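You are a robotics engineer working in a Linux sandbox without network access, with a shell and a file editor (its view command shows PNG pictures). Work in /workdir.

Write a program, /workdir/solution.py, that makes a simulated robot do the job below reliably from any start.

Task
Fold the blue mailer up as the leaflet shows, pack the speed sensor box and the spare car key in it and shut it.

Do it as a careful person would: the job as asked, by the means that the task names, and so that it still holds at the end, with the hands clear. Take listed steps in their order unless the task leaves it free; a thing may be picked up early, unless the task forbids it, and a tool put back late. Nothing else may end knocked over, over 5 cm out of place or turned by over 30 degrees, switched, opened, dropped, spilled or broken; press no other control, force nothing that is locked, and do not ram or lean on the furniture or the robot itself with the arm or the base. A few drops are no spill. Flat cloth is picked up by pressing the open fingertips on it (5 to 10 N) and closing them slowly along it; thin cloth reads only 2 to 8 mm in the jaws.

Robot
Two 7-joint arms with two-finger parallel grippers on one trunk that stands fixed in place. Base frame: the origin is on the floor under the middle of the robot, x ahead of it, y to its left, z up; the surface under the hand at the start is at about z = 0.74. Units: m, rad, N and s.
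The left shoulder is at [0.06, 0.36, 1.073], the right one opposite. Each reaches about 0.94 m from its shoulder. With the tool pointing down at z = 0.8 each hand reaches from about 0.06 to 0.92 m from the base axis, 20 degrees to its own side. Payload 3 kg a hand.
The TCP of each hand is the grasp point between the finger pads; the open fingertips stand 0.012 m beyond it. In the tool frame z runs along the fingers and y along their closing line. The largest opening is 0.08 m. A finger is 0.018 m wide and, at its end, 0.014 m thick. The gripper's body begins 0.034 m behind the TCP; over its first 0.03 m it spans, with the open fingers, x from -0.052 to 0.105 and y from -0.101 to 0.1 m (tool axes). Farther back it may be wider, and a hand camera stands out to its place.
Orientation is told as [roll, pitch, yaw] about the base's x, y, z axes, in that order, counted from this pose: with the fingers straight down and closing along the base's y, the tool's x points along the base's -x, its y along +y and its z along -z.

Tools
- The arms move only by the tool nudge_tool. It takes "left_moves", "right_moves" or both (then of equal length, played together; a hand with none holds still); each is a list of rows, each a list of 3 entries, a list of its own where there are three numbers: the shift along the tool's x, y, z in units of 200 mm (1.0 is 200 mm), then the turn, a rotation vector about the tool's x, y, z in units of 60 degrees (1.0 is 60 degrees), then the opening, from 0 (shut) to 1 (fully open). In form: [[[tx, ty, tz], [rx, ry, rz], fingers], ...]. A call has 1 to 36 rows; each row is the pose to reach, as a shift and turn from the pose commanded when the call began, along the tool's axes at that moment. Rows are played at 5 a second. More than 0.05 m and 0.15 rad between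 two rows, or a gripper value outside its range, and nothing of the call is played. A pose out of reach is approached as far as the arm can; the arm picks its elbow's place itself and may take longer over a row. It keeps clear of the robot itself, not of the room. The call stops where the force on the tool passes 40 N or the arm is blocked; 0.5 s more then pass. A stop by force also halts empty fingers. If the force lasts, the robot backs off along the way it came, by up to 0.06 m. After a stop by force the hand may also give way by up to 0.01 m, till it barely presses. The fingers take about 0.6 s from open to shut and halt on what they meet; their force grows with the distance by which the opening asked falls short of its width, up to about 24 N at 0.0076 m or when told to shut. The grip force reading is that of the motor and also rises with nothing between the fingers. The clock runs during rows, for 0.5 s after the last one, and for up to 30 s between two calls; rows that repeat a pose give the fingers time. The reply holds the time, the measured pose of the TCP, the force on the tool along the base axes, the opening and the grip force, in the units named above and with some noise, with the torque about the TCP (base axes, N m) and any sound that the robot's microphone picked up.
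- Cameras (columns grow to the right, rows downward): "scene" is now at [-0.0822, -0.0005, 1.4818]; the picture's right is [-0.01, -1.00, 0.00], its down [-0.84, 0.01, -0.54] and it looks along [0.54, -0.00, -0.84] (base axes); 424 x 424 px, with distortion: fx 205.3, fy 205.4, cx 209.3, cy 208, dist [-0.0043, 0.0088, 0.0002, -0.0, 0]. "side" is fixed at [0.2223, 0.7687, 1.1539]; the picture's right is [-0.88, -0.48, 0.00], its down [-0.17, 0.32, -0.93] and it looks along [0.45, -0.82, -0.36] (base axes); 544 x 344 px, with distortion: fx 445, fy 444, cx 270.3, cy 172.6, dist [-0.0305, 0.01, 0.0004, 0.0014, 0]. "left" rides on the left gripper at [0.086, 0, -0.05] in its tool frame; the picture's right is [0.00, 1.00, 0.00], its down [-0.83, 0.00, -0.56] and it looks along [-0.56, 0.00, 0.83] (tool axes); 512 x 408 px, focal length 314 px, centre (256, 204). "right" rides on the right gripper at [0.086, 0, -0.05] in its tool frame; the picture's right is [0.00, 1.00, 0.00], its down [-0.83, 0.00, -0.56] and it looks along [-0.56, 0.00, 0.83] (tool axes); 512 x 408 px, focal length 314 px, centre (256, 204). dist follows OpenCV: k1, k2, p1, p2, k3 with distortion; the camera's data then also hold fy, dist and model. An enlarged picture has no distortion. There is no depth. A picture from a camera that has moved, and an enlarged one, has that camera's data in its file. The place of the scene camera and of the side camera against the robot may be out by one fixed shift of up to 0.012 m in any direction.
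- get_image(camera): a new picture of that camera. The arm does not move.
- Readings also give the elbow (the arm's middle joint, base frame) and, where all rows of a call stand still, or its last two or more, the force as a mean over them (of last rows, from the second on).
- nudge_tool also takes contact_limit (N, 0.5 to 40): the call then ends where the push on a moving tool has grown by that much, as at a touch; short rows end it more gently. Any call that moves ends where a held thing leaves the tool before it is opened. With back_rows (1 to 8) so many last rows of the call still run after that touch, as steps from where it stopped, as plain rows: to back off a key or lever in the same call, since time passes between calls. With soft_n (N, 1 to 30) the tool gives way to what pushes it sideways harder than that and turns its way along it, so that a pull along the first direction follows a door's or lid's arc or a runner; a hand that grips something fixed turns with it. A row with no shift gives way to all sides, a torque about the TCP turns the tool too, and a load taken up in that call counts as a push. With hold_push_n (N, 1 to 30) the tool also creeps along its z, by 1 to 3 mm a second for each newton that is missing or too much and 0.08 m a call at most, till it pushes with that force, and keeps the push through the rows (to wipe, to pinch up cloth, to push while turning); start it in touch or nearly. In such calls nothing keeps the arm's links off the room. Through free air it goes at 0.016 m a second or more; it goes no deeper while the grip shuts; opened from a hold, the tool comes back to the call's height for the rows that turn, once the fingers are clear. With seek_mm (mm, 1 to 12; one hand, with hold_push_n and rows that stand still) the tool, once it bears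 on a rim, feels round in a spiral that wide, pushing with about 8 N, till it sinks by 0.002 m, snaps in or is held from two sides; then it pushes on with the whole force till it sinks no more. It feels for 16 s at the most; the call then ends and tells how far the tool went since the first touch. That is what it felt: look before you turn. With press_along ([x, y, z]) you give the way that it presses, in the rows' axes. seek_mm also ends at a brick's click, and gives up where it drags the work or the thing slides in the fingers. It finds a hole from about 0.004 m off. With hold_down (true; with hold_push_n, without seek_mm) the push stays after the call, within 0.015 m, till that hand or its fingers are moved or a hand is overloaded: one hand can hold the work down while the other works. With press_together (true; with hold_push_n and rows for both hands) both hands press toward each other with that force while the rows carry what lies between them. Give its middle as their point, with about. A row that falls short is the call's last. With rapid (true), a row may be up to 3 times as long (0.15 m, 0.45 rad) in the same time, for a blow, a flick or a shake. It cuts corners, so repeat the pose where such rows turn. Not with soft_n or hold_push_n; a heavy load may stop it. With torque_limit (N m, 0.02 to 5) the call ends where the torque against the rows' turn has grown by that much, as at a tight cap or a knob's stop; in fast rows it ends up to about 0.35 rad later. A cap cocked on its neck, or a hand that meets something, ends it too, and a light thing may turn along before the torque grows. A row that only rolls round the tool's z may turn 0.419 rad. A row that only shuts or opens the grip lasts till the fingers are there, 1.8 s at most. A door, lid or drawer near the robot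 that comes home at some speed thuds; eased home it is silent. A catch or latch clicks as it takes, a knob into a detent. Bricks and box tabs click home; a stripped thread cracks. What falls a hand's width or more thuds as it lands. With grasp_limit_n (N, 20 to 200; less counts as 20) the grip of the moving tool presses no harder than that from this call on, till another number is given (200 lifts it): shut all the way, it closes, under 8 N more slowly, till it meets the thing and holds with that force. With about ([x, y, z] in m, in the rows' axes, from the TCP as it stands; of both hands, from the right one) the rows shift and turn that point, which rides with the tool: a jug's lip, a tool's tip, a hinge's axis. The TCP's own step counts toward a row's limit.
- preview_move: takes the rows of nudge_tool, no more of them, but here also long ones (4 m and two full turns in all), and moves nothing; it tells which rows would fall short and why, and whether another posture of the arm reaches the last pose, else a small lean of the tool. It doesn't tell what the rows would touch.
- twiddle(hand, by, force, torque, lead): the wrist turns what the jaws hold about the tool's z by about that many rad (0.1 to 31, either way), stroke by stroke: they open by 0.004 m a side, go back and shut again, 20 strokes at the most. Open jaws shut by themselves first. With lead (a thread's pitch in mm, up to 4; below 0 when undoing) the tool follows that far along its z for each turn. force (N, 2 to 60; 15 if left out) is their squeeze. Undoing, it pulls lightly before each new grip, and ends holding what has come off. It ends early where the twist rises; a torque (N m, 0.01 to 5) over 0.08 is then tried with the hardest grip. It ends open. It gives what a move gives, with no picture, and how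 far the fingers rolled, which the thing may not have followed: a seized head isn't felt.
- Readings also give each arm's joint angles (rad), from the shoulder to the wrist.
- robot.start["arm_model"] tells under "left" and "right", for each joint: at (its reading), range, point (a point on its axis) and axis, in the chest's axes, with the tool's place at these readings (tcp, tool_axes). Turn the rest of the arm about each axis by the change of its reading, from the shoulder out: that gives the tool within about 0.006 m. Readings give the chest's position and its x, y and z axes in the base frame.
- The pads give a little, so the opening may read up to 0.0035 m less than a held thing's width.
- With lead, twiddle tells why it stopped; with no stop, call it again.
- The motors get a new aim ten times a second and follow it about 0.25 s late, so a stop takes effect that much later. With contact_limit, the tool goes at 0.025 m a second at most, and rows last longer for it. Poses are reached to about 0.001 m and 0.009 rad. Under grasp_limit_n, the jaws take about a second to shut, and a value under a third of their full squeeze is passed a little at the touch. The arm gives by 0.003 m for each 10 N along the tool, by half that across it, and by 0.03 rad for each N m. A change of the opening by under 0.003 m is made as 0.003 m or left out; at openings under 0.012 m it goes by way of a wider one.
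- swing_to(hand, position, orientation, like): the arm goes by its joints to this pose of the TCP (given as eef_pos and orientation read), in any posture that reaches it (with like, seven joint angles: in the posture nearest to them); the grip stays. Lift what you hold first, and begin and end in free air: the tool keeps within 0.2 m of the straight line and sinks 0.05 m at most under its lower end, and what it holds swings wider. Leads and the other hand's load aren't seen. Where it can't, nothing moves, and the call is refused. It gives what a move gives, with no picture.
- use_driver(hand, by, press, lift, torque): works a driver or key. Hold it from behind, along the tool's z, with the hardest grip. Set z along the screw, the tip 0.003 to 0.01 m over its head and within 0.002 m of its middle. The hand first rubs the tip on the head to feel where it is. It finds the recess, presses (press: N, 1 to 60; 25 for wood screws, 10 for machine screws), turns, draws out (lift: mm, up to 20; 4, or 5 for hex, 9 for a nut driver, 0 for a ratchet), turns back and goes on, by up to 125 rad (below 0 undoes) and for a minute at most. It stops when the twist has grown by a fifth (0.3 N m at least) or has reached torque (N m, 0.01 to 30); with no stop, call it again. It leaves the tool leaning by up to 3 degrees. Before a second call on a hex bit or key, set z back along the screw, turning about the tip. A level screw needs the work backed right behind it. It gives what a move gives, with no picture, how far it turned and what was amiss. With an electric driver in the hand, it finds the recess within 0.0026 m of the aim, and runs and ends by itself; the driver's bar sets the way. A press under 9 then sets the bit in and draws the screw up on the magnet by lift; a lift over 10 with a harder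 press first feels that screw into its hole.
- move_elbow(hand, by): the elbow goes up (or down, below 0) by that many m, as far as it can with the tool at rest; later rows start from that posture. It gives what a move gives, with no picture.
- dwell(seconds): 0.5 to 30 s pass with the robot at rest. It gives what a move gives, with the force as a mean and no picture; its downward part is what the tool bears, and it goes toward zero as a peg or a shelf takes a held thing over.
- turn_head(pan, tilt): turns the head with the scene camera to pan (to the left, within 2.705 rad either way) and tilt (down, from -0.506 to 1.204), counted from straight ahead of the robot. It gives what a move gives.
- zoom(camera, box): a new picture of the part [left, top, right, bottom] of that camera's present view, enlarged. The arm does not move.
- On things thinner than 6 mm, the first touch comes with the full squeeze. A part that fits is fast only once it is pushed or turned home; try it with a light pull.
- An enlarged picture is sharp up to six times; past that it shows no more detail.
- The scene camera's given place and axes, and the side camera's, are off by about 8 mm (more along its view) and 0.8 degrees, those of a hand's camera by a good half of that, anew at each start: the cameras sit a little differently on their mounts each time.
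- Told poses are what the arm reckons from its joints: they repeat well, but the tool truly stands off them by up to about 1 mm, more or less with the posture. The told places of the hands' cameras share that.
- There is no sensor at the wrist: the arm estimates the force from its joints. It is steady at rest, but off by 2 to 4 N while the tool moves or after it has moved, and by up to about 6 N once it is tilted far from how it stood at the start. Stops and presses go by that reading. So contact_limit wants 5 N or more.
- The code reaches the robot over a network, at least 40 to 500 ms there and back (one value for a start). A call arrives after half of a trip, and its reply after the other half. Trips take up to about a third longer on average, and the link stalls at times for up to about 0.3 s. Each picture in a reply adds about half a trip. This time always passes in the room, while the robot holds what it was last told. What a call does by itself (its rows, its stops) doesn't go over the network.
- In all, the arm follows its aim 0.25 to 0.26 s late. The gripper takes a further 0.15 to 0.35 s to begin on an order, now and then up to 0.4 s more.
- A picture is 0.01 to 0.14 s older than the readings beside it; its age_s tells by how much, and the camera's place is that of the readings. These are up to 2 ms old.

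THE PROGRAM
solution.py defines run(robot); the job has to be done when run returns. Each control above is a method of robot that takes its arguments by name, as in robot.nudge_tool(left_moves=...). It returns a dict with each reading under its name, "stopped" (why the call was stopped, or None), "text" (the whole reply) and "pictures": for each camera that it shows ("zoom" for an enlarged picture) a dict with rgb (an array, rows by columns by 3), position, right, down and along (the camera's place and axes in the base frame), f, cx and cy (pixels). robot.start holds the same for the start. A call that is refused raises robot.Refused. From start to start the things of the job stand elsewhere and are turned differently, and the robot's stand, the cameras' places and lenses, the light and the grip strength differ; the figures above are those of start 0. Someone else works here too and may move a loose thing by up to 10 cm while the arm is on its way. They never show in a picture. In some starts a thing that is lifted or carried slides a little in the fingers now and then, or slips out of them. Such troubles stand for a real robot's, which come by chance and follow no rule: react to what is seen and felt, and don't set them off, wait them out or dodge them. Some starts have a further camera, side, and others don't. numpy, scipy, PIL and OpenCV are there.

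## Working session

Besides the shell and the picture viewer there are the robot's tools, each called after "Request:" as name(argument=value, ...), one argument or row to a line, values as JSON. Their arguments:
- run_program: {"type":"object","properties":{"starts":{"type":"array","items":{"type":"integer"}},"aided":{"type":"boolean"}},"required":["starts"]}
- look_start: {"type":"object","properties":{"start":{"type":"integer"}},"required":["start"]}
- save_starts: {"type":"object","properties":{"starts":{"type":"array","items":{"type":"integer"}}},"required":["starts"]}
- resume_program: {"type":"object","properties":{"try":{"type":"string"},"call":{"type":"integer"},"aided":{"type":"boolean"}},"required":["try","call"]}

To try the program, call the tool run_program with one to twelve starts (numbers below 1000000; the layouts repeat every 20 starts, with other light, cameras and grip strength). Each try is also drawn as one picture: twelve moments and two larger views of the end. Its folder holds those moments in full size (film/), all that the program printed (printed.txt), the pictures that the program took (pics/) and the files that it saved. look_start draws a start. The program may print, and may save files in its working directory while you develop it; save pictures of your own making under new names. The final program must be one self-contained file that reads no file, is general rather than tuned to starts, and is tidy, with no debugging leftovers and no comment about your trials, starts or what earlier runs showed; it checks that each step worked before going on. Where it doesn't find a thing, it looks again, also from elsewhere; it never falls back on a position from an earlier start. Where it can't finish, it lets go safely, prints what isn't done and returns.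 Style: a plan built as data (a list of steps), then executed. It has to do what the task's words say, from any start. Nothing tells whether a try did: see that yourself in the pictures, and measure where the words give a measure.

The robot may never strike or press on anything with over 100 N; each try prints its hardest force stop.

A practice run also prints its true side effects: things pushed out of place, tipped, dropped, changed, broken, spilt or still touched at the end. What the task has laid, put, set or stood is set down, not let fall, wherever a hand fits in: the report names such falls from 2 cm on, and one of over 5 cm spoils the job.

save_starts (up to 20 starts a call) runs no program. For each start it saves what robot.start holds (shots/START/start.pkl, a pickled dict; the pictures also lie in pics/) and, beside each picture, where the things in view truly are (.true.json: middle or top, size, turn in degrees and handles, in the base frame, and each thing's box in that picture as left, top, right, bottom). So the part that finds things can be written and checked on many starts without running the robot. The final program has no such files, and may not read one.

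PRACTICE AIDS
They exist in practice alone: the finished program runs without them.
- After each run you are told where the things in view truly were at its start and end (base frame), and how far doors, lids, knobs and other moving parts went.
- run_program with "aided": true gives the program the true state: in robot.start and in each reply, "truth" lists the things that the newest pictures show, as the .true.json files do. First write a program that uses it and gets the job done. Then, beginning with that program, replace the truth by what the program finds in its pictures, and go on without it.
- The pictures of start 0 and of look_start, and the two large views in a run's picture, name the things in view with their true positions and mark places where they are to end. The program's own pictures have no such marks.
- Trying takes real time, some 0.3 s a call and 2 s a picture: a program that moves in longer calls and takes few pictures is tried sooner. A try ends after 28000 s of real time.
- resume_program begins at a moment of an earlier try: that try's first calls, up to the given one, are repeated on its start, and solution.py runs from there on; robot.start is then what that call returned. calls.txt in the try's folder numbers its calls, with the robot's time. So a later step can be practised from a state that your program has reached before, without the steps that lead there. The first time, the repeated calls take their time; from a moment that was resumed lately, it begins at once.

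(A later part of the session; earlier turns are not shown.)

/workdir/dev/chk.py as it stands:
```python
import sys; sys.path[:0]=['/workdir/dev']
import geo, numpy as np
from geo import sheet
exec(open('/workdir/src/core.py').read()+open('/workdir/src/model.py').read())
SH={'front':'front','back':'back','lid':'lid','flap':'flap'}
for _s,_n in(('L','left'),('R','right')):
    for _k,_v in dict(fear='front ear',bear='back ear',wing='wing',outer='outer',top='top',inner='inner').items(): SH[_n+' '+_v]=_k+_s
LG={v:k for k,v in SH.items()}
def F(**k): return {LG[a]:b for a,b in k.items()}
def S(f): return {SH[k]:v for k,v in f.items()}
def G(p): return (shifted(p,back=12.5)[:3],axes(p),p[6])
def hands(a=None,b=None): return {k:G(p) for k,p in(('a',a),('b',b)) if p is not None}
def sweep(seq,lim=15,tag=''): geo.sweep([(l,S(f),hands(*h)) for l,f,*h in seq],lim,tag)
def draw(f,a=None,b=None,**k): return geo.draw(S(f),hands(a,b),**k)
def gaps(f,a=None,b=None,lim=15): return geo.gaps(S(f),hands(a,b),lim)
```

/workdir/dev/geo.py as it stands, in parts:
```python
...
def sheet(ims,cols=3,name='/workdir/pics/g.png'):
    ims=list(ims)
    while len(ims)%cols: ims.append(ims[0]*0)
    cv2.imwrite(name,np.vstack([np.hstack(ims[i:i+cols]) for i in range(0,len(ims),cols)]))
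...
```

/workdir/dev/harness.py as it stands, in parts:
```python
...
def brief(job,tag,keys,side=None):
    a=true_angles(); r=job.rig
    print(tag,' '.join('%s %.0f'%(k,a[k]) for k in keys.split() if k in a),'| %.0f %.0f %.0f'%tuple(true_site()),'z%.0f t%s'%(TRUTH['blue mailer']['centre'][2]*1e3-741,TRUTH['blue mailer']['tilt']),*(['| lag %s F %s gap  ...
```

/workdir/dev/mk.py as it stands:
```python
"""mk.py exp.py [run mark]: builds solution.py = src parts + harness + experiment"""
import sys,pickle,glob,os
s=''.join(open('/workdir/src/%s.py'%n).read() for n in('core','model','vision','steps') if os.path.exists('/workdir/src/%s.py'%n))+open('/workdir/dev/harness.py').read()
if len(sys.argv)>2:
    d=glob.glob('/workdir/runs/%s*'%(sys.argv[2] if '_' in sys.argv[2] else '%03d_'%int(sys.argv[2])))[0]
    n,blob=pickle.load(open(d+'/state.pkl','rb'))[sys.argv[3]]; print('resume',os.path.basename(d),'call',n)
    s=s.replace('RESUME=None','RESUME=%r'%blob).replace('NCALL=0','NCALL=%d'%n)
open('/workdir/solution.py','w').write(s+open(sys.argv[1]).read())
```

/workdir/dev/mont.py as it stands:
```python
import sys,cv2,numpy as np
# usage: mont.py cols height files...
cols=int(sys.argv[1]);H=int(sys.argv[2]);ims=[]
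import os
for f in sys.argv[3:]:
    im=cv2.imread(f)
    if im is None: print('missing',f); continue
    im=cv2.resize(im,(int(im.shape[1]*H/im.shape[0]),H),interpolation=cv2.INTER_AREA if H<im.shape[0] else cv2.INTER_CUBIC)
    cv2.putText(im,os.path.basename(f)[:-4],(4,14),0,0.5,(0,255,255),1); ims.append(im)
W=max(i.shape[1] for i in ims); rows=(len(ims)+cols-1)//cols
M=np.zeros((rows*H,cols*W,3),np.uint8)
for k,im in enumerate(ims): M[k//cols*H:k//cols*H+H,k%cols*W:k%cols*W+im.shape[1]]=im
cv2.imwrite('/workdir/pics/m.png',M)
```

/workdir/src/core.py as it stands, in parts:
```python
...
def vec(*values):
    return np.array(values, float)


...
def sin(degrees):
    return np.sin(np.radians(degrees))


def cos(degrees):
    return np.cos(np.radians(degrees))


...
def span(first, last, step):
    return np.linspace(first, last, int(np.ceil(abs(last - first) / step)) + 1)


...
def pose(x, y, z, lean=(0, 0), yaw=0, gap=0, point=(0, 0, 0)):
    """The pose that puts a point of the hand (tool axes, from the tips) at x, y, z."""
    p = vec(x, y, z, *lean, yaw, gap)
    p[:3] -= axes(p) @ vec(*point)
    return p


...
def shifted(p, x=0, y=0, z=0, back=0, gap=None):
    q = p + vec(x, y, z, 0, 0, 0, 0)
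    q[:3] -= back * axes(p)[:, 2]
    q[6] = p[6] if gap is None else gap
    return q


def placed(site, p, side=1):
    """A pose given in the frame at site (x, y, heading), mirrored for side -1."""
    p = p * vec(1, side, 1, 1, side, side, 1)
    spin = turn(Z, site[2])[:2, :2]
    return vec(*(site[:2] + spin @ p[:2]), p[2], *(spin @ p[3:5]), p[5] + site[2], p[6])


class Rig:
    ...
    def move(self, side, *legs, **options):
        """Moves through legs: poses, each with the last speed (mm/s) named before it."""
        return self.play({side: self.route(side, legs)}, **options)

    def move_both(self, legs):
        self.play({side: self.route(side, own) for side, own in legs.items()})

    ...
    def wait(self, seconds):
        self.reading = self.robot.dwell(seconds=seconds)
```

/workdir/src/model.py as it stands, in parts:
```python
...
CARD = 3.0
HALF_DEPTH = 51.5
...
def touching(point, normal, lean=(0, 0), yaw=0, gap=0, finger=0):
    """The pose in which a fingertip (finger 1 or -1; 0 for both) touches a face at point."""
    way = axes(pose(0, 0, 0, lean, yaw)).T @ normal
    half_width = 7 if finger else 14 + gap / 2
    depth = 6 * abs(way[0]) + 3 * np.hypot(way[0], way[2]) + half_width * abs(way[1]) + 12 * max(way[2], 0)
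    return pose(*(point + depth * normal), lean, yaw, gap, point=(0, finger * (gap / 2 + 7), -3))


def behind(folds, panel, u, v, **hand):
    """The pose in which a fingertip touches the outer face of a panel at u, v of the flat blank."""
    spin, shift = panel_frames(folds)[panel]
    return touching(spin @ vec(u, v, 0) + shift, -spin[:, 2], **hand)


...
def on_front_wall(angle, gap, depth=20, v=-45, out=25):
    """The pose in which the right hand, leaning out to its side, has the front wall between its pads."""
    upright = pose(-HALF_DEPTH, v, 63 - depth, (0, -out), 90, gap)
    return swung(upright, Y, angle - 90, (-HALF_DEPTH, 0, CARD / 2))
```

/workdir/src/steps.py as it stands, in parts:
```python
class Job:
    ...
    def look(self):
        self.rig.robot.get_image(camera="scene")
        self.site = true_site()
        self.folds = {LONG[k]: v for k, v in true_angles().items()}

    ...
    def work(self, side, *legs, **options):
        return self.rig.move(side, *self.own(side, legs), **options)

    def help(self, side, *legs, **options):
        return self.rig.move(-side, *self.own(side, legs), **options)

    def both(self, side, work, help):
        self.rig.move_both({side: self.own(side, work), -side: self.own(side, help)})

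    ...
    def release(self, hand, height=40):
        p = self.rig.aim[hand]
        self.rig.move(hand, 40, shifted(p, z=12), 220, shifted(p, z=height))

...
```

```bash
cd /workdir; head -5 runs/036_start17/printed.txt; python3 dev/mont.py 2 420 runs/036_start17/{b,c}.png
```

```text
push front 90 back 90 lid -0 fearR 74 bearR 78 outerR 0 topR -0 innerR 0 | 572 1 0 z0 t0 | lag [-0.8 -0.1  0.1] F [ 0.  0. -3.] gap 0.0
push front 90 back 85 lid 13 fearR 74 bearR 78 outerR 0 topR -0 innerR 0 | 567 -2 -3 z3 t3 | lag [ 6.2 -5.2  3.6] F [14. -6.  3.] gap 0.0
free front 90 back 89 lid 1 fearR 74 bearR 78 outerR 0 topR -0 innerR 0 | 572 0 0 z1 t0 | lag [0.1 0.4 0.2] F [ 0. -1. -3.] gap 79.8
lifted t213 front 76 back 88 lid 1 fearL 73 bearL 67 outerL 5 topL 2 fearR 74 bearR 78 | 573 3 0 z17 tilt8 | lag [ 0.3 -0.2 -1. ] F [-2. -2. -1.]
set t216 front 78 back 88 lid 1 fearL 73 bearL 67 topL 1 fearR 74 bearR 78 outerR 10 topR 5 innerR 4 | 573 2 0 | lag [0.7 0.2 2.5] F [ 0. -2.  8.]
```

View /workdir/pics/m.png

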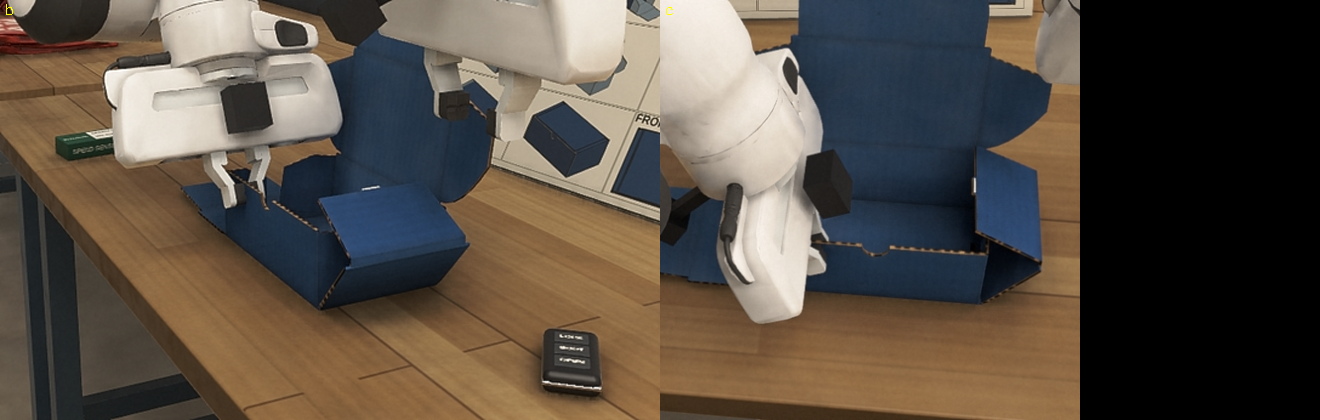

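```bash
cd /workdir
cat > dev/x6.py <<'E'
EDGE={(588,63):405}
def test(job):
    rig=job.rig; job.look(); lay=LAY[tuple(np.round(job.site[:2]).astype(int))]; edge=job.edge={17:405,3:405,6:420,18:415,14:520,15:490,16:490}[lay]
    rig.move_both({1:[pose(480,330,220,lean=(0,20))],-1:[pose(500,-150,200,yaw=60,gap=70)]})
    goal=vec(edge+50,0,0); log=[]
    for i in range(6):
        d=goal-job.site
        if abs(d[0])<4 and abs(d[2])<2: break
        d[1]=0; d*=1.2; d[2]=np.clip(d[2],-60,60)
        p=pose(30,0,3,yaw=90,gap=70); job.help(1,shifted(p,z=40)); job.hold(1,p,12); was=job.site.copy()
        rig.move(-1,50,*[placed(job.site+d*k,shifted(p,z=-4)) for k in np.linspace(0,1,8)])
        job.release(-1,30); job.look(); log.append('%s/%s'%(np.round(job.site-was),np.round(d)))
    print(lay,*log)
    def under(angle, r=48):
        return pose(-HALF_DEPTH - r * cos(angle) - 3 * sin(angle), 55, 1.5 + r * sin(angle) - 3 * cos(angle), lean=(-35, 0), gap=80, point=(-8, -47, -1))
    hold = touching(vec(5, -40, CARD), Z, lean=(12, 0), gap=70)
    job.both(1, [pose(0, 220, 140, gap=80), pose(-70, 170, 100, lean=(-15, 0), gap=80)], [shifted(hold, z=40)])
    job.hold(1, hold, 26)
    job.work(1, shifted(under(-12), x=-35, z=50), 100, shifted(under(-12), x=-30), under(-12), 50, *map(under, span(-12, 139, 8)))
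    rig.wait(5); brief(job,'held','front',1)
    job.work(1, 90, *map(under, span(139, 60, 10)), 220, shifted(under(60), x=-15, z=40), pose(-70, 180, 130, gap=80))
    job.release(-1,75); job.look(); brief(job,'rest','front')
E
python3 - <<'E'
import json,glob
L={}
for i in range(20):
    t=json.load(open('/workdir/shots/%d/pics/000_scene.true.json'%i))['things']
    m=[x for x in t if x['name']=='blue mailer'][0]; L[(round(m['centre'][0]*1e3),round(m['centre'][1]*1e3))]=i
open('/workdir/dev/harness.py','a').write('LAY=%r\n'%L)
E
python3 dev/mk.py dev/x6.py
```

```text
(no output)
```

Request:
run_program(
  starts=[3,6,18,37,15],
  aided=true,
)

```text
start 3: the program ran to its end; ended at 42 s after 24 calls; force stops 0; side effects: pp mailer is still touched; pp mailer front is still touched; pp mailer right side is still touched; picture: runs/037_start3/film.png
truly, at the start (base frame, m): blue mailer middle [0.593, 0.055, 0.741], turned -91.0 degrees; speed sensor box middle [0.495, 0.365, 0.75], turned 70.0 degrees; blue mailer inside top [0.597, 0.055, 0.743], turned -91.0 degrees; spare car key middle [0.528, -0.232, 0.748], turned -64.0 degrees; blue mailer right inner wall middle [0.591, -0.131, 0.741], turned to -0.0 degrees (shut 90.0, open 0.0); blue mailer right wall top middle [0.591, -0.098, 0.741], turned to -0.0 degrees (shut 90.0, open 0.0); blue mailer right front ear middle [0.511, -0.052, 0.741], turned to -0.0 degrees (shut 90.0, open 0.0); blue mailer right outer wall middle [0.592, -0.064, 0.741], turned to -0.0 degrees (shut 90.0, open 0.0); blue mailer right back ear middle [0.672, -0.053, 0.741], turned to 0.0 degrees (shut 90.0, open 0.0); blue mailer left inner wall middle [0.594, 0.241, 0.741], turned to -0.0 degrees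 (shut 90.0, open 0.0); blue mailer left wall top middle [0.594, 0.208, 0.741], turned to -0.0 degrees (shut 90.0, open 0.0); blue mailer front wall middle [0.511, 0.056, 0.741], turned to 0.0 degrees (shut 90.0, open 0.0); blue mailer left outer wall middle [0.594, 0.174, 0.741], turned to -0.0 degrees (shut 90.0, open 0.0); blue mailer left front ear middle [0.513, 0.163, 0.741], turned to -0.0 degrees (shut 90.0, open 0.0); blue mailer right lid wing middle [0.754, -0.046, 0.741], turned to 0.0 degrees (shut 90.0, open 0.0); blue mailer left back ear middle [0.674, 0.162, 0.741], turned to 0.0 degrees (shut 90.0, open 0.0)
truly, at the end (base frame, m): blue mailer middle [0.461, 0.06, 0.741], turned -91.0 degrees; speed sensor box middle [0.495, 0.365, 0.75], turned 70.0 degrees; blue mailer inside top [0.465, 0.06, 0.743], turned -91.0 degrees; spare car key middle [0.528, -0.232, 0.748], turned -64.0 degrees; blue mailer left front ear middle [0.427, 0.168, 0.766], turned to 0.0 degrees (shut 90.0, open 0.0); blue mailer front wall middle [0.426, 0.061, 0.767], turned to 123.4 degrees (shut 90.0, open 0.0); blue mailer left outer wall middle [0.463, 0.179, 0.742], turned to 0.0 degrees (shut 90.0, open 0.0); blue mailer right front ear middle [0.423, -0.047, 0.766], turned to 0.0 degrees (shut 90.0, open 0.0); blue mailer left wall top middle [0.464, 0.213, 0.742], turned to 0.0 degrees (shut 90.0, open 0.0); blue mailer right outer wall middle [0.458, -0.059, 0.742], turned to 0.0 degrees (shut 90.0, open 0.0); blue mailer back wall middle [0.543, 0.058, 0.742], turned to 0.0 degrees (shut 90.0, open 0.0); blue mailer right back ear middle [0.539, -0.049, 0.742], turned to 0.0 degrees (shut 90.0, open 0.0); blue mailer left inner wall middle [0.464, 0.246, 0.742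], turned to -0.0 degrees (shut 90.0, open 0.0); blue mailer right wall top middle [0.458, -0.093, 0.742], turned to -0.0 degrees (shut 90.0, open 0.0); blue mailer left back ear middle [0.543, 0.166, 0.742], turned to 0.0 degrees (shut 90.0, open 0.0); blue mailer right inner wall middle [0.457, -0.126, 0.742], turned to -0.0 degrees (shut 90.0, open 0.0)
truly, parts that move: blue mailer right inner wall turns from 90 (shut) to 0 (open) degrees: -0 at the start, -0 to -0 on the way, -0 at the end; blue mailer right wall top turns from 90 (shut) to 0 (open) degrees: -0 at the start, -0 to -0 on the way, -0 at the end; blue mailer right front ear turns from 90 (shut) to 0 (open) degrees: -0 at the start, -0 to -0 on the way, 0 at the end; blue mailer right outer wall turns from 90 (shut) to 0 (open) degrees: -0 at the start, -0 to -0 on the way, 0 at the end; blue mailer right back ear turns from 90 (shut) to 0 (open) degrees: 0 at the start, 0 to 0 on the way, 0 at the end; blue mailer left inner wall turns from 90 (shut) to 0 (open) degrees: -0 at the start, -0 to -0 on the way, -0 at the end; blue mailer left wall top turns from 90 (shut) to 0 (open) degrees: -0 at the start, -0 to -0 on the way, 0 at the end; blue mailer front wall turns from 90 (shut) to 0 (open) degrees: 0 at the start, 0 to 123.4 on the way, 123.4 at the end
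3 [-105.    2.    0.]/[-166.    0.    1.] [-26.   2.   0.]/[-40.   0.   1.] [-5.  0.  1.]/[-8.  0.  1.]
HALT left hand out of reach, approached as far as the arm can: row 28 (row 28: the arm would meet the robot's body; short by 0.007 m and 0.0 rad)
halt t42 front 123 | 461 60 -1 | lag [0. 0. 0.] F [-4.  3.  2.]
halt t42 front 123 | 461 60 -1 | lag [2.2 1.  8.5] F [ 0. -4. 18.]
marks {'end': 24}

start 6: the program ran to its end; ended at 52 s after 24 calls; force stops 0; side effects: none; picture: runs/037_start6/film.png
truly, at the start (base frame, m): blue mailer middle [0.596, -0.039, 0.741], turned -82.0 degrees; speed sensor box middle [0.565, 0.234, 0.75], turned -18.0 degrees; blue mailer inside top [0.6, -0.038, 0.743], turned -82.0 degrees; spare car key middle [0.574, -0.302, 0.748], turned 105.0 degrees; blue mailer right inner wall middle [0.622, -0.223, 0.741], turned to -0.0 degrees (shut 90.0, open 0.0); blue mailer right wall top middle [0.617, -0.19, 0.741], turned to -0.0 degrees (shut 90.0, open 0.0); blue mailer right outer wall middle [0.612, -0.157, 0.741], turned to -0.0 degrees (shut 90.0, open 0.0); blue mailer right front ear middle [0.531, -0.157, 0.741], turned to -0.0 degrees (shut 90.0, open 0.0); blue mailer right back ear middle [0.691, -0.134, 0.741], turned to 0.0 degrees (shut 90.0, open 0.0); blue mailer right lid wing middle [0.771, -0.114, 0.741], turned to 0.0 degrees (shut 90.0, open 0.0); blue mailer left inner wall middle [0.57, 0.145, 0.741], turned to -0.0 degrees (shut 90.0, open 0.0); blue mailer front wall middle [0.515, -0.05, 0.741], turned to 0.0 degrees (shut 90.0, open 0.0); blue mailer left wall top middle [0.574, 0.112, 0.741], turned to -0.0 degrees (shut 90.0, open 0.0); blue mailer back wall middle [0.677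, -0.027, 0.741], turned to -0.0 degrees (shut 90.0, open 0.0); blue mailer left back ear middle [0.66, 0.079, 0.741], turned to 0.0 degrees (shut 90.0, open 0.0); blue mailer left outer wall middle [0.579, 0.079, 0.741], turned to -0.0 degrees (shut 90.0, open 0.0)
truly, at the end (base frame, m): blue mailer middle [0.473, -0.037, 0.742], turned -91.0 degrees; speed sensor box middle [0.565, 0.234, 0.75], turned -18.0 degrees; blue mailer inside top [0.477, -0.037, 0.743], turned -91.0 degrees; spare car key middle [0.574, -0.302, 0.748], turned 105.0 degrees; blue mailer front wall middle [0.415, -0.036, 0.771], turned to 76.9 degrees (shut 90.0, open 0.0); blue mailer right front ear middle [0.414, -0.144, 0.77], turned to 0.0 degrees (shut 90.0, open 0.0); blue mailer right outer wall middle [0.472, -0.156, 0.742], turned to 0.0 degrees (shut 90.0, open 0.0); blue mailer back wall middle [0.556, -0.037, 0.742], turned to -0.0 degrees (shut 90.0, open 0.0); blue mailer right back ear middle [0.553, -0.145, 0.742], turned to 0.0 degrees (shut 90.0, open 0.0); blue mailer left front ear middle [0.416, 0.071, 0.77], turned to 0.0 degrees (shut 90.0, open 0.0); blue mailer right wall top middle [0.472, -0.19, 0.742], turned to -0.0 degrees (shut 90.0, open 0.0); blue mailer left inner wall middle [0.475, 0.149, 0.742], turned to -0.0 degrees (shut 90.0, open 0.0); blue mailer left wall top middle [0.475, 0.116, 0.742], turned to -0.0 degrees (shut 90.0, open 0.0); blue mailer right inner wall middle [0.472, -0.222, 0.742], turned to -0.0 degrees (shut 90.0, open 0.0); blue mailer left outer wall middle [0.475, 0.082, 0.742], turned to 0.0 degrees (shut 90.0, open 0.0); blue mailer lid middle [0.636, -0.038, 0.741], turned to 0.0 degrees (shut 90.0, open 0.0)
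truly, parts that move: blue mailer right inner wall turns from 90 (shut) to 0 (open) degrees: -0 at the start, -0 to -0 on the way, -0 at the end; blue mailer right wall top turns from 90 (shut) to 0 (open) degrees: -0 at the start, -0 to -0 on the way, -0 at the end; blue mailer right outer wall turns from 90 (shut) to 0 (open) degrees: -0 at the start, -0 to -0 on the way, 0 at the end; blue mailer right front ear turns from 90 (shut) to 0 (open) degrees: -0 at the start, -0 to -0 on the way, 0 at the end; blue mailer right back ear turns from 90 (shut) to 0 (open) degrees: 0 at the start, 0 to 0 on the way, 0 at the end; blue mailer right lid wing turns from 90 (shut) to 0 (open) degrees: 0 at the start, 0 to 0 on the way, 0 at the end; blue mailer left inner wall turns from 90 (shut) to 0 (open) degrees: -0 at the start, -0 to -0 on the way, -0 at the end; blue mailer front wall turns from 90 (shut) to 0 (open) degrees: 0 at the start, 0 to 132.9 on the way, 76.9 at the end
6 [-108.    1.   -6.]/[-151.    0.  -10.] [-14.   1.  -1.]/[-22.   0.  -2.] [-3.  0. -1.]/[-5.  0. -1.]
held front 133 | 475 -36 -1 z0 t0 | lag [-0.1 -0.2  1.7] F [-0.  0.  6.] gap 80.0
rest front 77 | 473 -37 -1 z1 t0
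marks {'end': 24}

start 18: the program ran to its end; ended at 58 s after 24 calls; force stops 0; side effects: none; picture: runs/037_start18/film.png
truly, at the start (base frame, m): blue mailer middle [0.56, -0.096, 0.741], turned -95.0 degrees; speed sensor box middle [0.507, 0.266, 0.75], turned 135.0 degrees; blue mailer inside top [0.564, -0.096, 0.743], turned -95.0 degrees; spare car key middle [0.65, -0.37, 0.748], turned -165.0 degrees; blue mailer left inner wall middle [0.576, 0.089, 0.741], turned to -0.0 degrees (shut 90.0, open 0.0); blue mailer left wall top middle [0.574, 0.056, 0.741], turned to -0.0 degrees (shut 90.0, open 0.0); blue mailer left outer wall middle [0.571, 0.023, 0.741], turned to -0.0 degrees (shut 90.0, open 0.0); blue mailer left front ear middle [0.489, 0.018, 0.741], turned to -0.0 degrees (shut 90.0, open 0.0); blue mailer left back ear middle [0.65, 0.004, 0.741], turned to 0.0 degrees (shut 90.0, open 0.0); blue mailer right inner wall middle [0.544, -0.281, 0.741], turned to -0.0 degrees (shut 90.0, open 0.0); blue mailer front wall middle [0.479, -0.089, 0.741], turned to 0.0 degrees (shut 90.0, open 0.0); blue mailer right wall top middle [0.547, -0.248, 0.741], turned to -0.0 degrees (shut 90.0, open 0.0); blue mailer left lid wing middle [0.731, -0.011, 0.741], turned to 0.0 degrees (shut 90.0, open 0.0); blue mailer right outer wall middle [0.55, -0.214, 0.741], turned to -0.0 degrees (shut 90.0, open 0.0); blue mailer right back ear middle [0.631, -0.21, 0.741], turned to 0.0 degrees (shut 90.0, open 0.0); blue mailer back wall middle [0.642, -0.103, 0.741], turned to -0.0 degrees (shut 90.0, open 0.0)
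truly, at the end (base frame, m): blue mailer middle [0.469, -0.093, 0.741], turned -91.0 degrees; speed sensor box middle [0.507, 0.266, 0.75], turned 135.0 degrees; blue mailer inside top [0.473, -0.093, 0.743], turned -91.0 degrees; spare car key middle [0.65, -0.37, 0.748], turned -165.0 degrees; blue mailer front wall middle [0.411, -0.091, 0.771], turned to 77.1 degrees (shut 90.0, open 0.0); blue mailer right front ear middle [0.408, -0.199, 0.77], turned to 0.0 degrees (shut 90.0, open 0.0); blue mailer right outer wall middle [0.466, -0.211, 0.742], turned to 0.0 degrees (shut 90.0, open 0.0); blue mailer back wall middle [0.551, -0.095, 0.742], turned to 0.0 degrees (shut 90.0, open 0.0); blue mailer right back ear middle [0.547, -0.202, 0.742], turned to 0.0 degrees (shut 90.0, open 0.0); blue mailer left front ear middle [0.414, 0.016, 0.77], turned to 0.0 degrees (shut 90.0, open 0.0); blue mailer right wall top middle [0.465, -0.245, 0.742], turned to -0.0 degrees (shut 90.0, open 0.0); blue mailer left inner wall middle [0.474, 0.093, 0.742], turned to -0.0 degrees (shut 90.0, open 0.0); blue mailer left wall top middle [0.473, 0.06, 0.742], turned to -0.0 degrees (shut 90.0, open 0.0); blue mailer right inner wall middle [0.464, -0.278, 0.742], turned to -0.0 degrees (shut 90.0, open 0.0); blue mailer left outer wall middle [0.472, 0.026, 0.742], turned to 0.0 degrees (shut 90.0, open 0.0); blue mailer lid middle [0.631, -0.097, 0.742], turned to -0.0 degrees (shut 90.0, open 0.0)
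truly, parts that move: blue mailer left inner wall turns from 90 (shut) to 0 (open) degrees: -0 at the start, -0 to -0 on the way, -0 at the end; blue mailer left wall top turns from 90 (shut) to 0 (open) degrees: -0 at the start, -0 to -0 on the way, -0 at the end; blue mailer left outer wall turns from 90 (shut) to 0 (open) degrees: -0 at the start, -0 to -0 on the way, 0 at the end; blue mailer left front ear turns from 90 (shut) to 0 (open) degrees: -0 at the start, -0 to -0 on the way, 0 at the end; blue mailer left back ear turns from 90 (shut) to 0 (open) degrees: 0 at the start, 0 to 0 on the way, 0 at the end; blue mailer right inner wall turns from 90 (shut) to 0 (open) degrees: -0 at the start, -0 to -0 on the way, -0 at the end; blue mailer front wall turns from 90 (shut) to 0 (open) degrees: 0 at the start, 0 to 132.4 on the way, 77.1 at the end; blue mailer right wall top turns from 90 (shut) to 0 (open) degrees: -0 at the start, -0 to -0 on the way, -0 at the end
18 [-76.   2.   3.]/[-114.    0.    6.] [-13.   1.   1.]/[-23.   0.   2.] [-5.  0.  0.]/[-7.  0.  1.]
held front 132 | 470 -92 -2 z0 t0 | lag [-0.2 -1.   1.8] F [-1.  2.  6.] gap 79.5
rest front 77 | 469 -93 -1 z0 t0
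marks {'end': 24}

start 37: the program crashed; ended at 0 s after 1 calls; force stops 0; side effects: none; picture: runs/037_start37/film.png
truly, at the start (base frame, m): blue mailer middle [0.588, 0.062, 0.741], turned -89.0 degrees; speed sensor box middle [0.503, 0.408, 0.75], turned 6.0 degrees; blue mailer inside top [0.592, 0.062, 0.743], turned -89.0 degrees; spare car key middle [0.597, -0.228, 0.748], turned -106.0 degrees; blue mailer right inner wall middle [0.59, -0.123, 0.741], turned to -0.0 degrees (shut 90.0, open 0.0); blue mailer right wall top middle [0.589, -0.09, 0.741], turned to -0.0 degrees (shut 90.0, open 0.0); blue mailer right outer wall middle [0.589, -0.057, 0.741], turned to -0.0 degrees (shut 90.0, open 0.0); blue mailer right front ear middle [0.508, -0.046, 0.741], turned to -0.0 degrees (shut 90.0, open 0.0); blue mailer right back ear middle [0.669, -0.044, 0.741], turned to 0.0 degrees (shut 90.0, open 0.0); blue mailer left inner wall middle [0.586, 0.248, 0.741], turned to -0.0 degrees (shut 90.0, open 0.0); blue mailer left wall top middle [0.586, 0.215, 0.741], turned to -0.0 degrees (shut 90.0, open 0.0); blue mailer left outer wall middle [0.586, 0.181, 0.741], turned to -0.0 degrees (shut 90.0, open 0.0); blue mailer front wall middle [0.506, 0.062, 0.741], turned to 0.0 degrees (shut 90.0, open 0.0); blue mailer left front ear middle [0.506, 0.169, 0.741], turned to -0.0 degrees (shut 90.0, open 0.0); blue mailer right lid wing middle [0.751, -0.035, 0.741], turned to 0.0 degrees (shut 90.0, open 0.0); blue mailer left back ear middle [0.667, 0.171, 0.741], turned to 0.0 degrees (shut 90.0, open 0.0)
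truly, at the end (base frame, m): blue mailer middle [0.588, 0.062, 0.741], turned -89.0 degrees; speed sensor box middle [0.503, 0.408, 0.75], turned 6.0 degrees; blue mailer inside top [0.592, 0.062, 0.743], turned -89.0 degrees; spare car key middle [0.597, -0.228, 0.748], turned -106.0 degrees; blue mailer right inner wall middle [0.59, -0.123, 0.741], turned to -0.0 degrees (shut 90.0, open 0.0); blue mailer right wall top middle [0.589, -0.09, 0.741], turned to -0.0 degrees (shut 90.0, open 0.0); blue mailer right outer wall middle [0.589, -0.057, 0.741], turned to -0.0 degrees (shut 90.0, open 0.0); blue mailer right front ear middle [0.508, -0.046, 0.741], turned to -0.0 degrees (shut 90.0, open 0.0); blue mailer right back ear middle [0.669, -0.044, 0.741], turned to 0.0 degrees (shut 90.0, open 0.0); blue mailer left inner wall middle [0.586, 0.248, 0.741], turned to -0.0 degrees (shut 90.0, open 0.0); blue mailer left wall top middle [0.586, 0.215, 0.741], turned to -0.0 degrees (shut 90.0, open 0.0); blue mailer left outer wall middle [0.586, 0.181, 0.741], turned to -0.0 degrees (shut 90.0, open 0.0); blue mailer front wall middle [0.506, 0.062, 0.741], turned to 0.0 degrees (shut 90.0, open 0.0); blue mailer left front ear middle [0.506, 0.169, 0.741], turned to -0.0 degrees (shut 90.0, open 0.0); blue mailer right lid wing middle [0.751, -0.035, 0.741], turned to 0.0 degrees (shut 90.0, open 0.0); blue mailer left back ear middle [0.667, 0.171, 0.741], turned to 0.0 degrees (shut 90.0, open 0.0)
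truly, parts that move: blue mailer right inner wall turns from 90 (shut) to 0 (open) degrees: -0 at the start, -0 to -0 on the way, -0 at the end; blue mailer right wall top turns from 90 (shut) to 0 (open) degrees: -0 at the start, -0 to -0 on the way, -0 at the end; blue mailer right outer wall turns from 90 (shut) to 0 (open) degrees: -0 at the start, -0 to -0 on the way, -0 at the end; blue mailer right front ear turns from 90 (shut) to 0 (open) degrees: -0 at the start, -0 to -0 on the way, -0 at the end; blue mailer right back ear turns from 90 (shut) to 0 (open) degrees: 0 at the start, 0 to 0 on the way, 0 at the end; blue mailer left inner wall turns from 90 (shut) to 0 (open) degrees: -0 at the start, -0 to -0 on the way, -0 at the end; blue mailer left wall top turns from 90 (shut) to 0 (open) degrees: -0 at the start, -0 to -0 on the way, -0 at the end; blue mailer left outer wall turns from 90 (shut) to 0 (open) degrees: -0 at the start, -0 to -0 on the way, -0 at the end
Traceback (most recent call last):
  File "solution.py", line 446, in run
    try: test(job)
         ~~~~^^^^^
  File "solution.py", line 472, in test
    rig=job.rig; job.look(); lay=LAY[tuple(np.round(job.site[:2]).astype(int))]; edge=job.edge={17:405,3:405,6:420,18:415,14:520,15:490,16:490}[lay]
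                                 ~~~^^^^^^^^^^^^^^^^^^^^^^^^^^^^^^^^^^^^^^^^^^^
KeyError: (np.int64(588), np.int64(62))

start 15: the program ran to its end; ended at 56 s after 39 calls; force stops 1, the hardest at 40 N; side effects: pp mailer is still touched; picture: runs/037_start15/film.png
truly, at the start (base frame, m): blue mailer middle [0.587, -0.152, 0.741], turned -117.0 degrees; speed sensor box middle [0.568, 0.156, 0.75], turned -147.0 degrees; blue mailer inside top [0.591, -0.154, 0.743], turned -117.0 degrees; spare car key middle [0.542, -0.442, 0.748], turned -51.0 degrees; blue mailer left front ear middle [0.565, -0.019, 0.741], turned to -0.0 degrees (shut 90.0, open 0.0); blue mailer left inner wall middle [0.672, 0.013, 0.741], turned to -0.0 degrees (shut 90.0, open 0.0); blue mailer left wall top middle [0.657, -0.016, 0.741], turned to -0.0 degrees (shut 90.0, open 0.0); blue mailer left outer wall middle [0.642, -0.046, 0.741], turned to -0.0 degrees (shut 90.0, open 0.0); blue mailer right inner wall middle [0.502, -0.317, 0.741], turned to -0.0 degrees (shut 90.0, open 0.0); blue mailer right wall top middle [0.517, -0.288, 0.741], turned to -0.0 degrees (shut 90.0, open 0.0); blue mailer front wall middle [0.515, -0.114, 0.741], turned to 0.0 degrees (shut 90.0, open 0.0); blue mailer right back ear middle [0.61, -0.284, 0.741], turned to 0.0 degrees (shut 90.0, open 0.0); blue mailer right outer wall middle [0.533, -0.258, 0.741], turned to -0.0 degrees (shut 90.0, open 0.0); blue mailer right lid wing middle [0.686, -0.315, 0.741], turned to 0.0 degrees (shut 90.0, open 0.0); blue mailer left back ear middle [0.708, -0.093, 0.741], turned to 0.0 degrees (shut 90.0, open 0.0); blue mailer right front ear middle [0.466, -0.211, 0.741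], turned to -0.0 degrees (shut 90.0, open 0.0)
truly, at the end (base frame, m): blue mailer middle [0.543, -0.149, 0.741], turned -105.0 degrees; speed sensor box middle [0.568, 0.156, 0.75], turned -147.0 degrees; blue mailer inside top [0.547, -0.15, 0.743], turned -105.0 degrees; spare car key middle [0.542, -0.442, 0.748], turned -51.0 degrees; blue mailer left front ear middle [0.493, -0.024, 0.742], turned to 0.0 degrees (shut 90.0, open 0.0); blue mailer right outer wall middle [0.512, -0.264, 0.742], turned to 0.0 degrees (shut 90.0, open 0.0); blue mailer back wall middle [0.623, -0.17, 0.741], turned to -0.0 degrees (shut 90.0, open 0.0); blue mailer front wall middle [0.464, -0.127, 0.742], turned to 0.0 degrees (shut 90.0, open 0.0); blue mailer right back ear middle [0.593, -0.273, 0.742], turned to 0.0 degrees (shut 90.0, open 0.0); blue mailer right front ear middle [0.438, -0.232, 0.742], turned to 0.0 degrees (shut 90.0, open 0.0); blue mailer right wall top middle [0.504, -0.296, 0.742], turned to -0.0 degrees (shut 90.0, open 0.0); blue mailer left outer wall middle [0.574, -0.034, 0.742], turned to 0.0 degrees (shut 90.0, open 0.0); blue mailer left wall top middle [0.583, -0.001, 0.742], turned to -0.0 degrees (shut 90.0, open 0.0); blue mailer right inner wall middle [0.495, -0.328, 0.742], turned to -0.0 degrees (shut 90.0, open 0.0); blue mailer left inner wall middle [0.592, 0.031, 0.742], turned to -0.0 degrees (shut 90.0, open 0.0); blue mailer lid middle [0.7, -0.191, 0.742], turned to 0.0 degrees (shut 90.0, open 0.0)
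truly, parts that move: blue mailer left front ear turns from 90 (shut) to 0 (open) degrees: -0 at the start, -0 to -0 on the way, 0 at the end; blue mailer left inner wall turns from 90 (shut) to 0 (open) degrees: -0 at the start, -0 to -0 on the way, -0 at the end; blue mailer left wall top turns from 90 (shut) to 0 (open) degrees: -0 at the start, -0 to -0 on the way, -0 at the end; blue mailer left outer wall turns from 90 (shut) to 0 (open) degrees: -0 at the start, -0 to -0 on the way, 0 at the end; blue mailer right inner wall turns from 90 (shut) to 0 (open) degrees: -0 at the start, -0 to -0 on the way, -0 at the end; blue mailer right wall top turns from 90 (shut) to 0 (open) degrees: -0 at the start, -0 to -0 on the way, -0 at the end; blue mailer front wall turns from 90 (shut) to 0 (open) degrees: 0 at the start, 0 to 0 on the way, 0 at the end; blue mailer right back ear turns from 90 (shut) to 0 (open) degrees: 0 at the start, 0 to 0 on the way, 0 at the end
15 [-42.  -4.   7.]/[-56.   0.  32.] [-1.  1.  1.]/[-6.  0. 24.] [0. 1. 1.]/[-5.  0. 23.] [0. 1. 1.]/[-5.  0. 22.] [-2.  2.  1.]/[-5.  0. 20.] [0. 2. 1.]/[-2.  0. 19.]
HALT stopped in row 8 (left hand): the force on the tool passed its limit at 40 N (the readings are from after the stop); the commanded pose is now the measured one
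halt t55  | 543 -149 -15 | lag [0. 0. 0.] F [-1. -1.  0.]
halt t55  | 543 -149 -15 | lag [0.9 0.6 9.3] F [-3. -3.  4.]
marks {'end': 39}
```

```bash
cd /workdir
cat > /tmp/t3.py <<'E'
exec(open('/workdir/dev/chk.py').read())
def pinch(end,angle,lean=75,yaw=76,z=36):
    ear='left back ear' if end>0 else 'left front ear'
    folds={'front':90,'back':90,ear:angle}
    hand=dict(lean=(0,lean),yaw=yaw,finger=end)
    u=end*(HALF_DEPTH+z); v=84.7+np.interp(angle,(90,150),(34,30))
    shut=behind(folds,ear,u,v,**hand)
    return behind(folds,ear,u,v,gap=max(4,(56.5-end*shut[0])/sin(yaw)),**hand)
H=on_front_wall(88,3)
for lean,yaw,z in((75,76,36),(75,76,32),(80,76,36),(72,72,34),(80,80,34)):
  for end in(1,-1):
    seq=[(a,F(front=90,back=89,**{'bearL' if end>0 else 'fearL':a}),pinch(end,a,lean,yaw,z),H) for a in list(range(-35,152,11))+[152]]
    sweep(seq,12,'%s end %d'%((lean,yaw,z),end))
seq=[(a,F(front=90,back=89,bearL=a),pinch(1,a),H) for a in(-30,60,152)]
for a in(-30,0,30,60,90,120,152): print(a,np.round(pinch(1,a)),np.round(pinch(-1,a)))
sheet([draw(f,a,b,az=az,el=el,c=(20,80,70),scale=1.0) for az,el in((90,80),(0,5)) for l,f,a,b in seq])
E
python3 /tmp/t3.py
```

```text
(75, 76, 36) end 1 a:palm/fearL -11@130; a:fin+/bearL -6@-35; b:tip-/front -2@-35; a:block/innerL -1@42; a:block/outerL -1@152; a:tip+/bearL -1@-24; a:block/table -0@-35; a:block/topL 0@86; a:tip-/back 0@119; a:tip-/bearL 1@119; b:tip+/front 1@-35; a:cam/wingL 2@-35; a:palm/wingL 2@152; b:fin-/front 4@-35; b:palm/wingR 4@-35; b:palm/lid 4@-35; b:cable/wingR 5@-35; a:tip-/lid 5@141; b:cable/lid 5@-35; a:fin-/back 6@119; a:tip-/wingL 6@141; a:fin-/lid 7@130; a:fin-/wingL 7@130; a:fin-/bearL 7@130; b:palm/flap 8@-35; b:fin+/front 8@-35; a:palm/innerL 8@-35; b:cable/flap 9@-35; a:palm/outerL 10@152; a:palm/topL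 11@-35; a:palm/table 11@-35
(75, 76, 36) end -1 a:block/innerL -11@86; a:block/outerL -11@119; a:block/topL -9@108; a:block/table -8@97; a:palm/bearL -6@152; a:fin-/fearL -5@-35; b:tip-/front -2@-35; a:palm/wingL -1@130; a:tip-/fearL -0@-35; a:tip+/front 1@119; b:tip+/front 1@-35; a:tip+/fearL 2@141; b:fin-/front 4@-35; b:palm/wingR 4@-35; b:palm/lid 4@-35; b:cable/wingR 5@-35; b:cable/lid 5@-35; a:fin+/front 7@141; a:fin+/fearL 7@141; b:palm/flap 8@-35; b:fin+/front 8@-35; b:cable/flap 9@-35
(75, 76, 32) end 1 a:palm/fearL -11@119; a:fin+/bearL -7@-35; a:block/innerL -5@53; a:block/outerL -5@152; a:block/table -4@-35; a:block/topL -3@97; b:tip-/front -2@-35; a:tip+/bearL -1@-13; a:tip-/back 0@119; a:tip-/bearL 1@119; b:tip+/front 1@-35; a:cam/wingL 2@-35; b:fin-/front 4@-35; b:palm/wingR 4@-35; b:palm/lid 4@-35; a:palm/innerL 4@-35; b:cable/wingR 5@-35; b:cable/lid 5@-35; a:palm/wingL 5@152; a:fin-/back 6@119; a:palm/outerL 6@152; a:palm/topL 7@-35; a:fin-/bearL 7@130; a:palm/table 7@-35; b:palm/flap 8@-35; b:fin+/front 8@-35; a:fin-/lid 8@141; a:tip-/lid 8@130; b:cable/flap 9@-35; a:fin-/wingL 10@152; a:tip-/wingL 10@141
(75, 76, 32) end -1 a:block/innerL -15@86; a:block/outerL -14@130; a:block/topL -13@108; a:block/table -12@97; a:palm/bearL -8@141; a:fin-/fearL -5@-35; b:tip-/front -2@-35; a:tip-/fearL -0@-35; a:palm/wingL -0@141; a:tip+/front 1@119; b:tip+/front 1@-35; a:tip+/fearL 2@141; b:fin-/front 4@-35; b:palm/wingR 4@-35; b:palm/lid 4@-35; b:cable/wingR 5@-35; b:cable/lid 5@-35; a:fin+/front 7@141; a:fin+/fearL 7@141; b:palm/flap 8@-35; b:fin+/front 8@-35; b:cable/flap 9@-35
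(80, 76, 36) end 1 a:palm/fearL -11@119; a:block/outerL -6@152; a:fin+/bearL -6@-35; a:block/innerL -6@64; a:block/table -5@20; a:block/topL -5@86; b:tip-/front -2@-35; a:tip+/bearL -1@-24; a:tip-/back 0@119; a:tip-/bearL 1@119; b:tip+/front 1@-35; a:palm/innerL 2@-35; b:fin-/front 4@-35; b:palm/wingR 4@-35; b:palm/lid 4@-35; a:palm/topL 4@152; a:palm/outerL 5@152; b:cable/wingR 5@-35; a:palm/table 5@20; b:cable/lid 5@-35; a:tip-/lid 6@141; a:fin-/back 6@119; a:fin-/bearL 7@130; a:palm/wingL 7@152; a:fin-/lid 7@141; a:cam/wingL 7@-35; a:btn/innerL 7@152; a:tip-/wingL 8@141; a:fin-/wingL 8@152; b:palm/flap 8@-35; b:fin+/front 8@-35; a:btn/table 8@20; b:cable/flap 9@-35
(80, 76, 36) end -1 a:block/outerL -16@119; a:block/innerL -16@75; a:block/topL -14@108; a:block/table -13@97; a:palm/bearL -8@152; a:fin-/fearL -5@-35; b:tip-/front -2@-35; a:tip-/fearL -0@-24; a:palm/wingL 1@141; a:tip+/front 1@119; b:tip+/front 1@-35; a:tip+/fearL 2@141; b:fin-/front 4@-35; b:palm/wingR 4@-35; b:palm/lid 4@-35; b:cable/wingR 5@-35; b:cable/lid 5@-35; a:l7/innerL 6@97; a:fin+/front 7@152; a:fin+/fearL 7@141; b:palm/flap 8@-35; b:fin+/front 8@-35; a:l7/table 9@97; b:cable/flap 9@-35
(72, 72, 34) end 1 a:palm/fearL -11@130; a:fin+/bearL -7@-35; a:cam/wingL -5@-35; b:tip-/front -2@-35; a:palm/wingL -1@152; a:tip+/bearL -1@-13; a:tip-/back -0@119; a:tip-/bearL 0@119; a:block/innerL 1@53; a:block/outerL 1@152; b:tip+/front 1@-35; a:block/table 1@20; a:block/topL 3@86; a:tip-/lid 3@130; b:fin-/front 4@-35; a:palm/innerL 4@20; b:palm/wingR 4@-35; b:palm/lid 4@-35; b:cable/wingR 5@-35; a:tip-/wingL 5@130; b:cable/lid 5@-35; a:fin-/back 5@119; a:fin-/lid 6@130; a:fin-/bearL 6@119; a:fin-/wingL 6@141; a:palm/outerL 7@152; a:palm/table 7@20; a:palm/topL 8@-35; b:palm/flap 8@-35; b:fin+/front 8@-35;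 b:cable/flap 9@-35
(72, 72, 34) end -1 a:block/innerL -11@86; a:block/outerL -11@130; a:block/topL -10@108; a:block/table -8@97; a:fin-/fearL -5@-35; a:palm/bearL -3@152; b:tip-/front -2@-35; a:palm/wingL -1@130; a:tip-/fearL -1@-35; a:tip+/front 1@119; a:tip+/fearL 1@141; b:tip+/front 1@-35; b:fin-/front 4@-35; b:palm/wingR 4@-35; b:palm/lid 4@-35; b:cable/wingR 5@-35; b:cable/lid 5@-35; a:fin+/front 6@152; a:fin+/fearL 7@152; b:palm/flap 8@-35; b:fin+/front 8@-35; b:cable/flap 9@-35
(80, 80, 34) end 1 a:palm/fearL -11@119; a:block/innerL -9@53; a:block/outerL -9@152; a:block/table -8@20; a:block/topL -7@97; a:fin+/bearL -6@-35; b:tip-/front -2@-35; a:tip+/bearL -1@-13; a:tip-/back 1@130; b:tip+/front 1@-35; a:tip-/bearL 2@130; b:fin-/front 4@-35; b:palm/wingR 4@-35; b:palm/lid 4@-35; b:cable/wingR 5@-35; b:cable/lid 5@-35; a:cam/wingL 6@152; a:palm/innerL 6@-35; a:fin-/back 7@130; a:fin-/bearL 8@130; a:palm/topL 8@152; a:palm/outerL 8@152; b:palm/flap 8@-35; b:fin+/front 8@-35; a:palm/table 9@20; b:cable/flap 9@-35; a:btn/innerL 10@152; a:tip-/lid 10@141; a:fin-/lid 10@141; a:palm/wingL 11@152; a:btn/table 11@20; a:fin-/wingL 12@152; a:tip-/wingL 12@141
(80, 80, 34) end -1 a:block/outerL -16@119; a:block/innerL -15@75; a:block/topL -14@108; a:block/table -13@97; a:palm/bearL -11@130; a:fin-/fearL -5@-35; b:tip-/front -2@-35; a:tip-/fearL -0@-24; b:tip+/front 1@-35; a:tip+/front 2@119; a:tip+/fearL 2@141; a:palm/wingL 3@152; b:fin-/front 4@-35; b:palm/wingR 4@-35; b:palm/lid 4@-35; b:cable/wingR 5@-35; a:l7/innerL 5@97; b:cable/lid 5@-35; b:palm/flap 8@-35; a:fin+/front 8@141; a:l7/table 8@97; b:fin+/front 8@-35; a:fin+/fearL 8@141; b:cable/flap 9@-35
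-30 [ 91. 103.  39.   0.  75.  76.   4.] [-92. 103.  35.   0.  75.  76.   4.]
0 [ 71. 115.  39.   0.  75.  76.   4.] [-71. 116.  35.   0.  75.  76.   4.]
30 [ 54. 116.  39.   0.  75.  76.   6.] [-53. 117.  34.   0.  75.  76.   7.]
60 [ 45. 106.  41.   0.  75.  76.  24.] [-45. 107.  32.   0.  75.  76.  24.]
90 [40. 87. 42.  0. 75. 76. 33.] [-40.  90.  31.   0.  75.  76.  33.]
120 [41. 72. 42.  0. 75. 76. 31.] [-41.  75.  31.   0.  75.  76.  31.]
152 [46. 59. 41.  0. 75. 76. 21.] [-46.  62.  32.   0.  75.  76.  23.]
```

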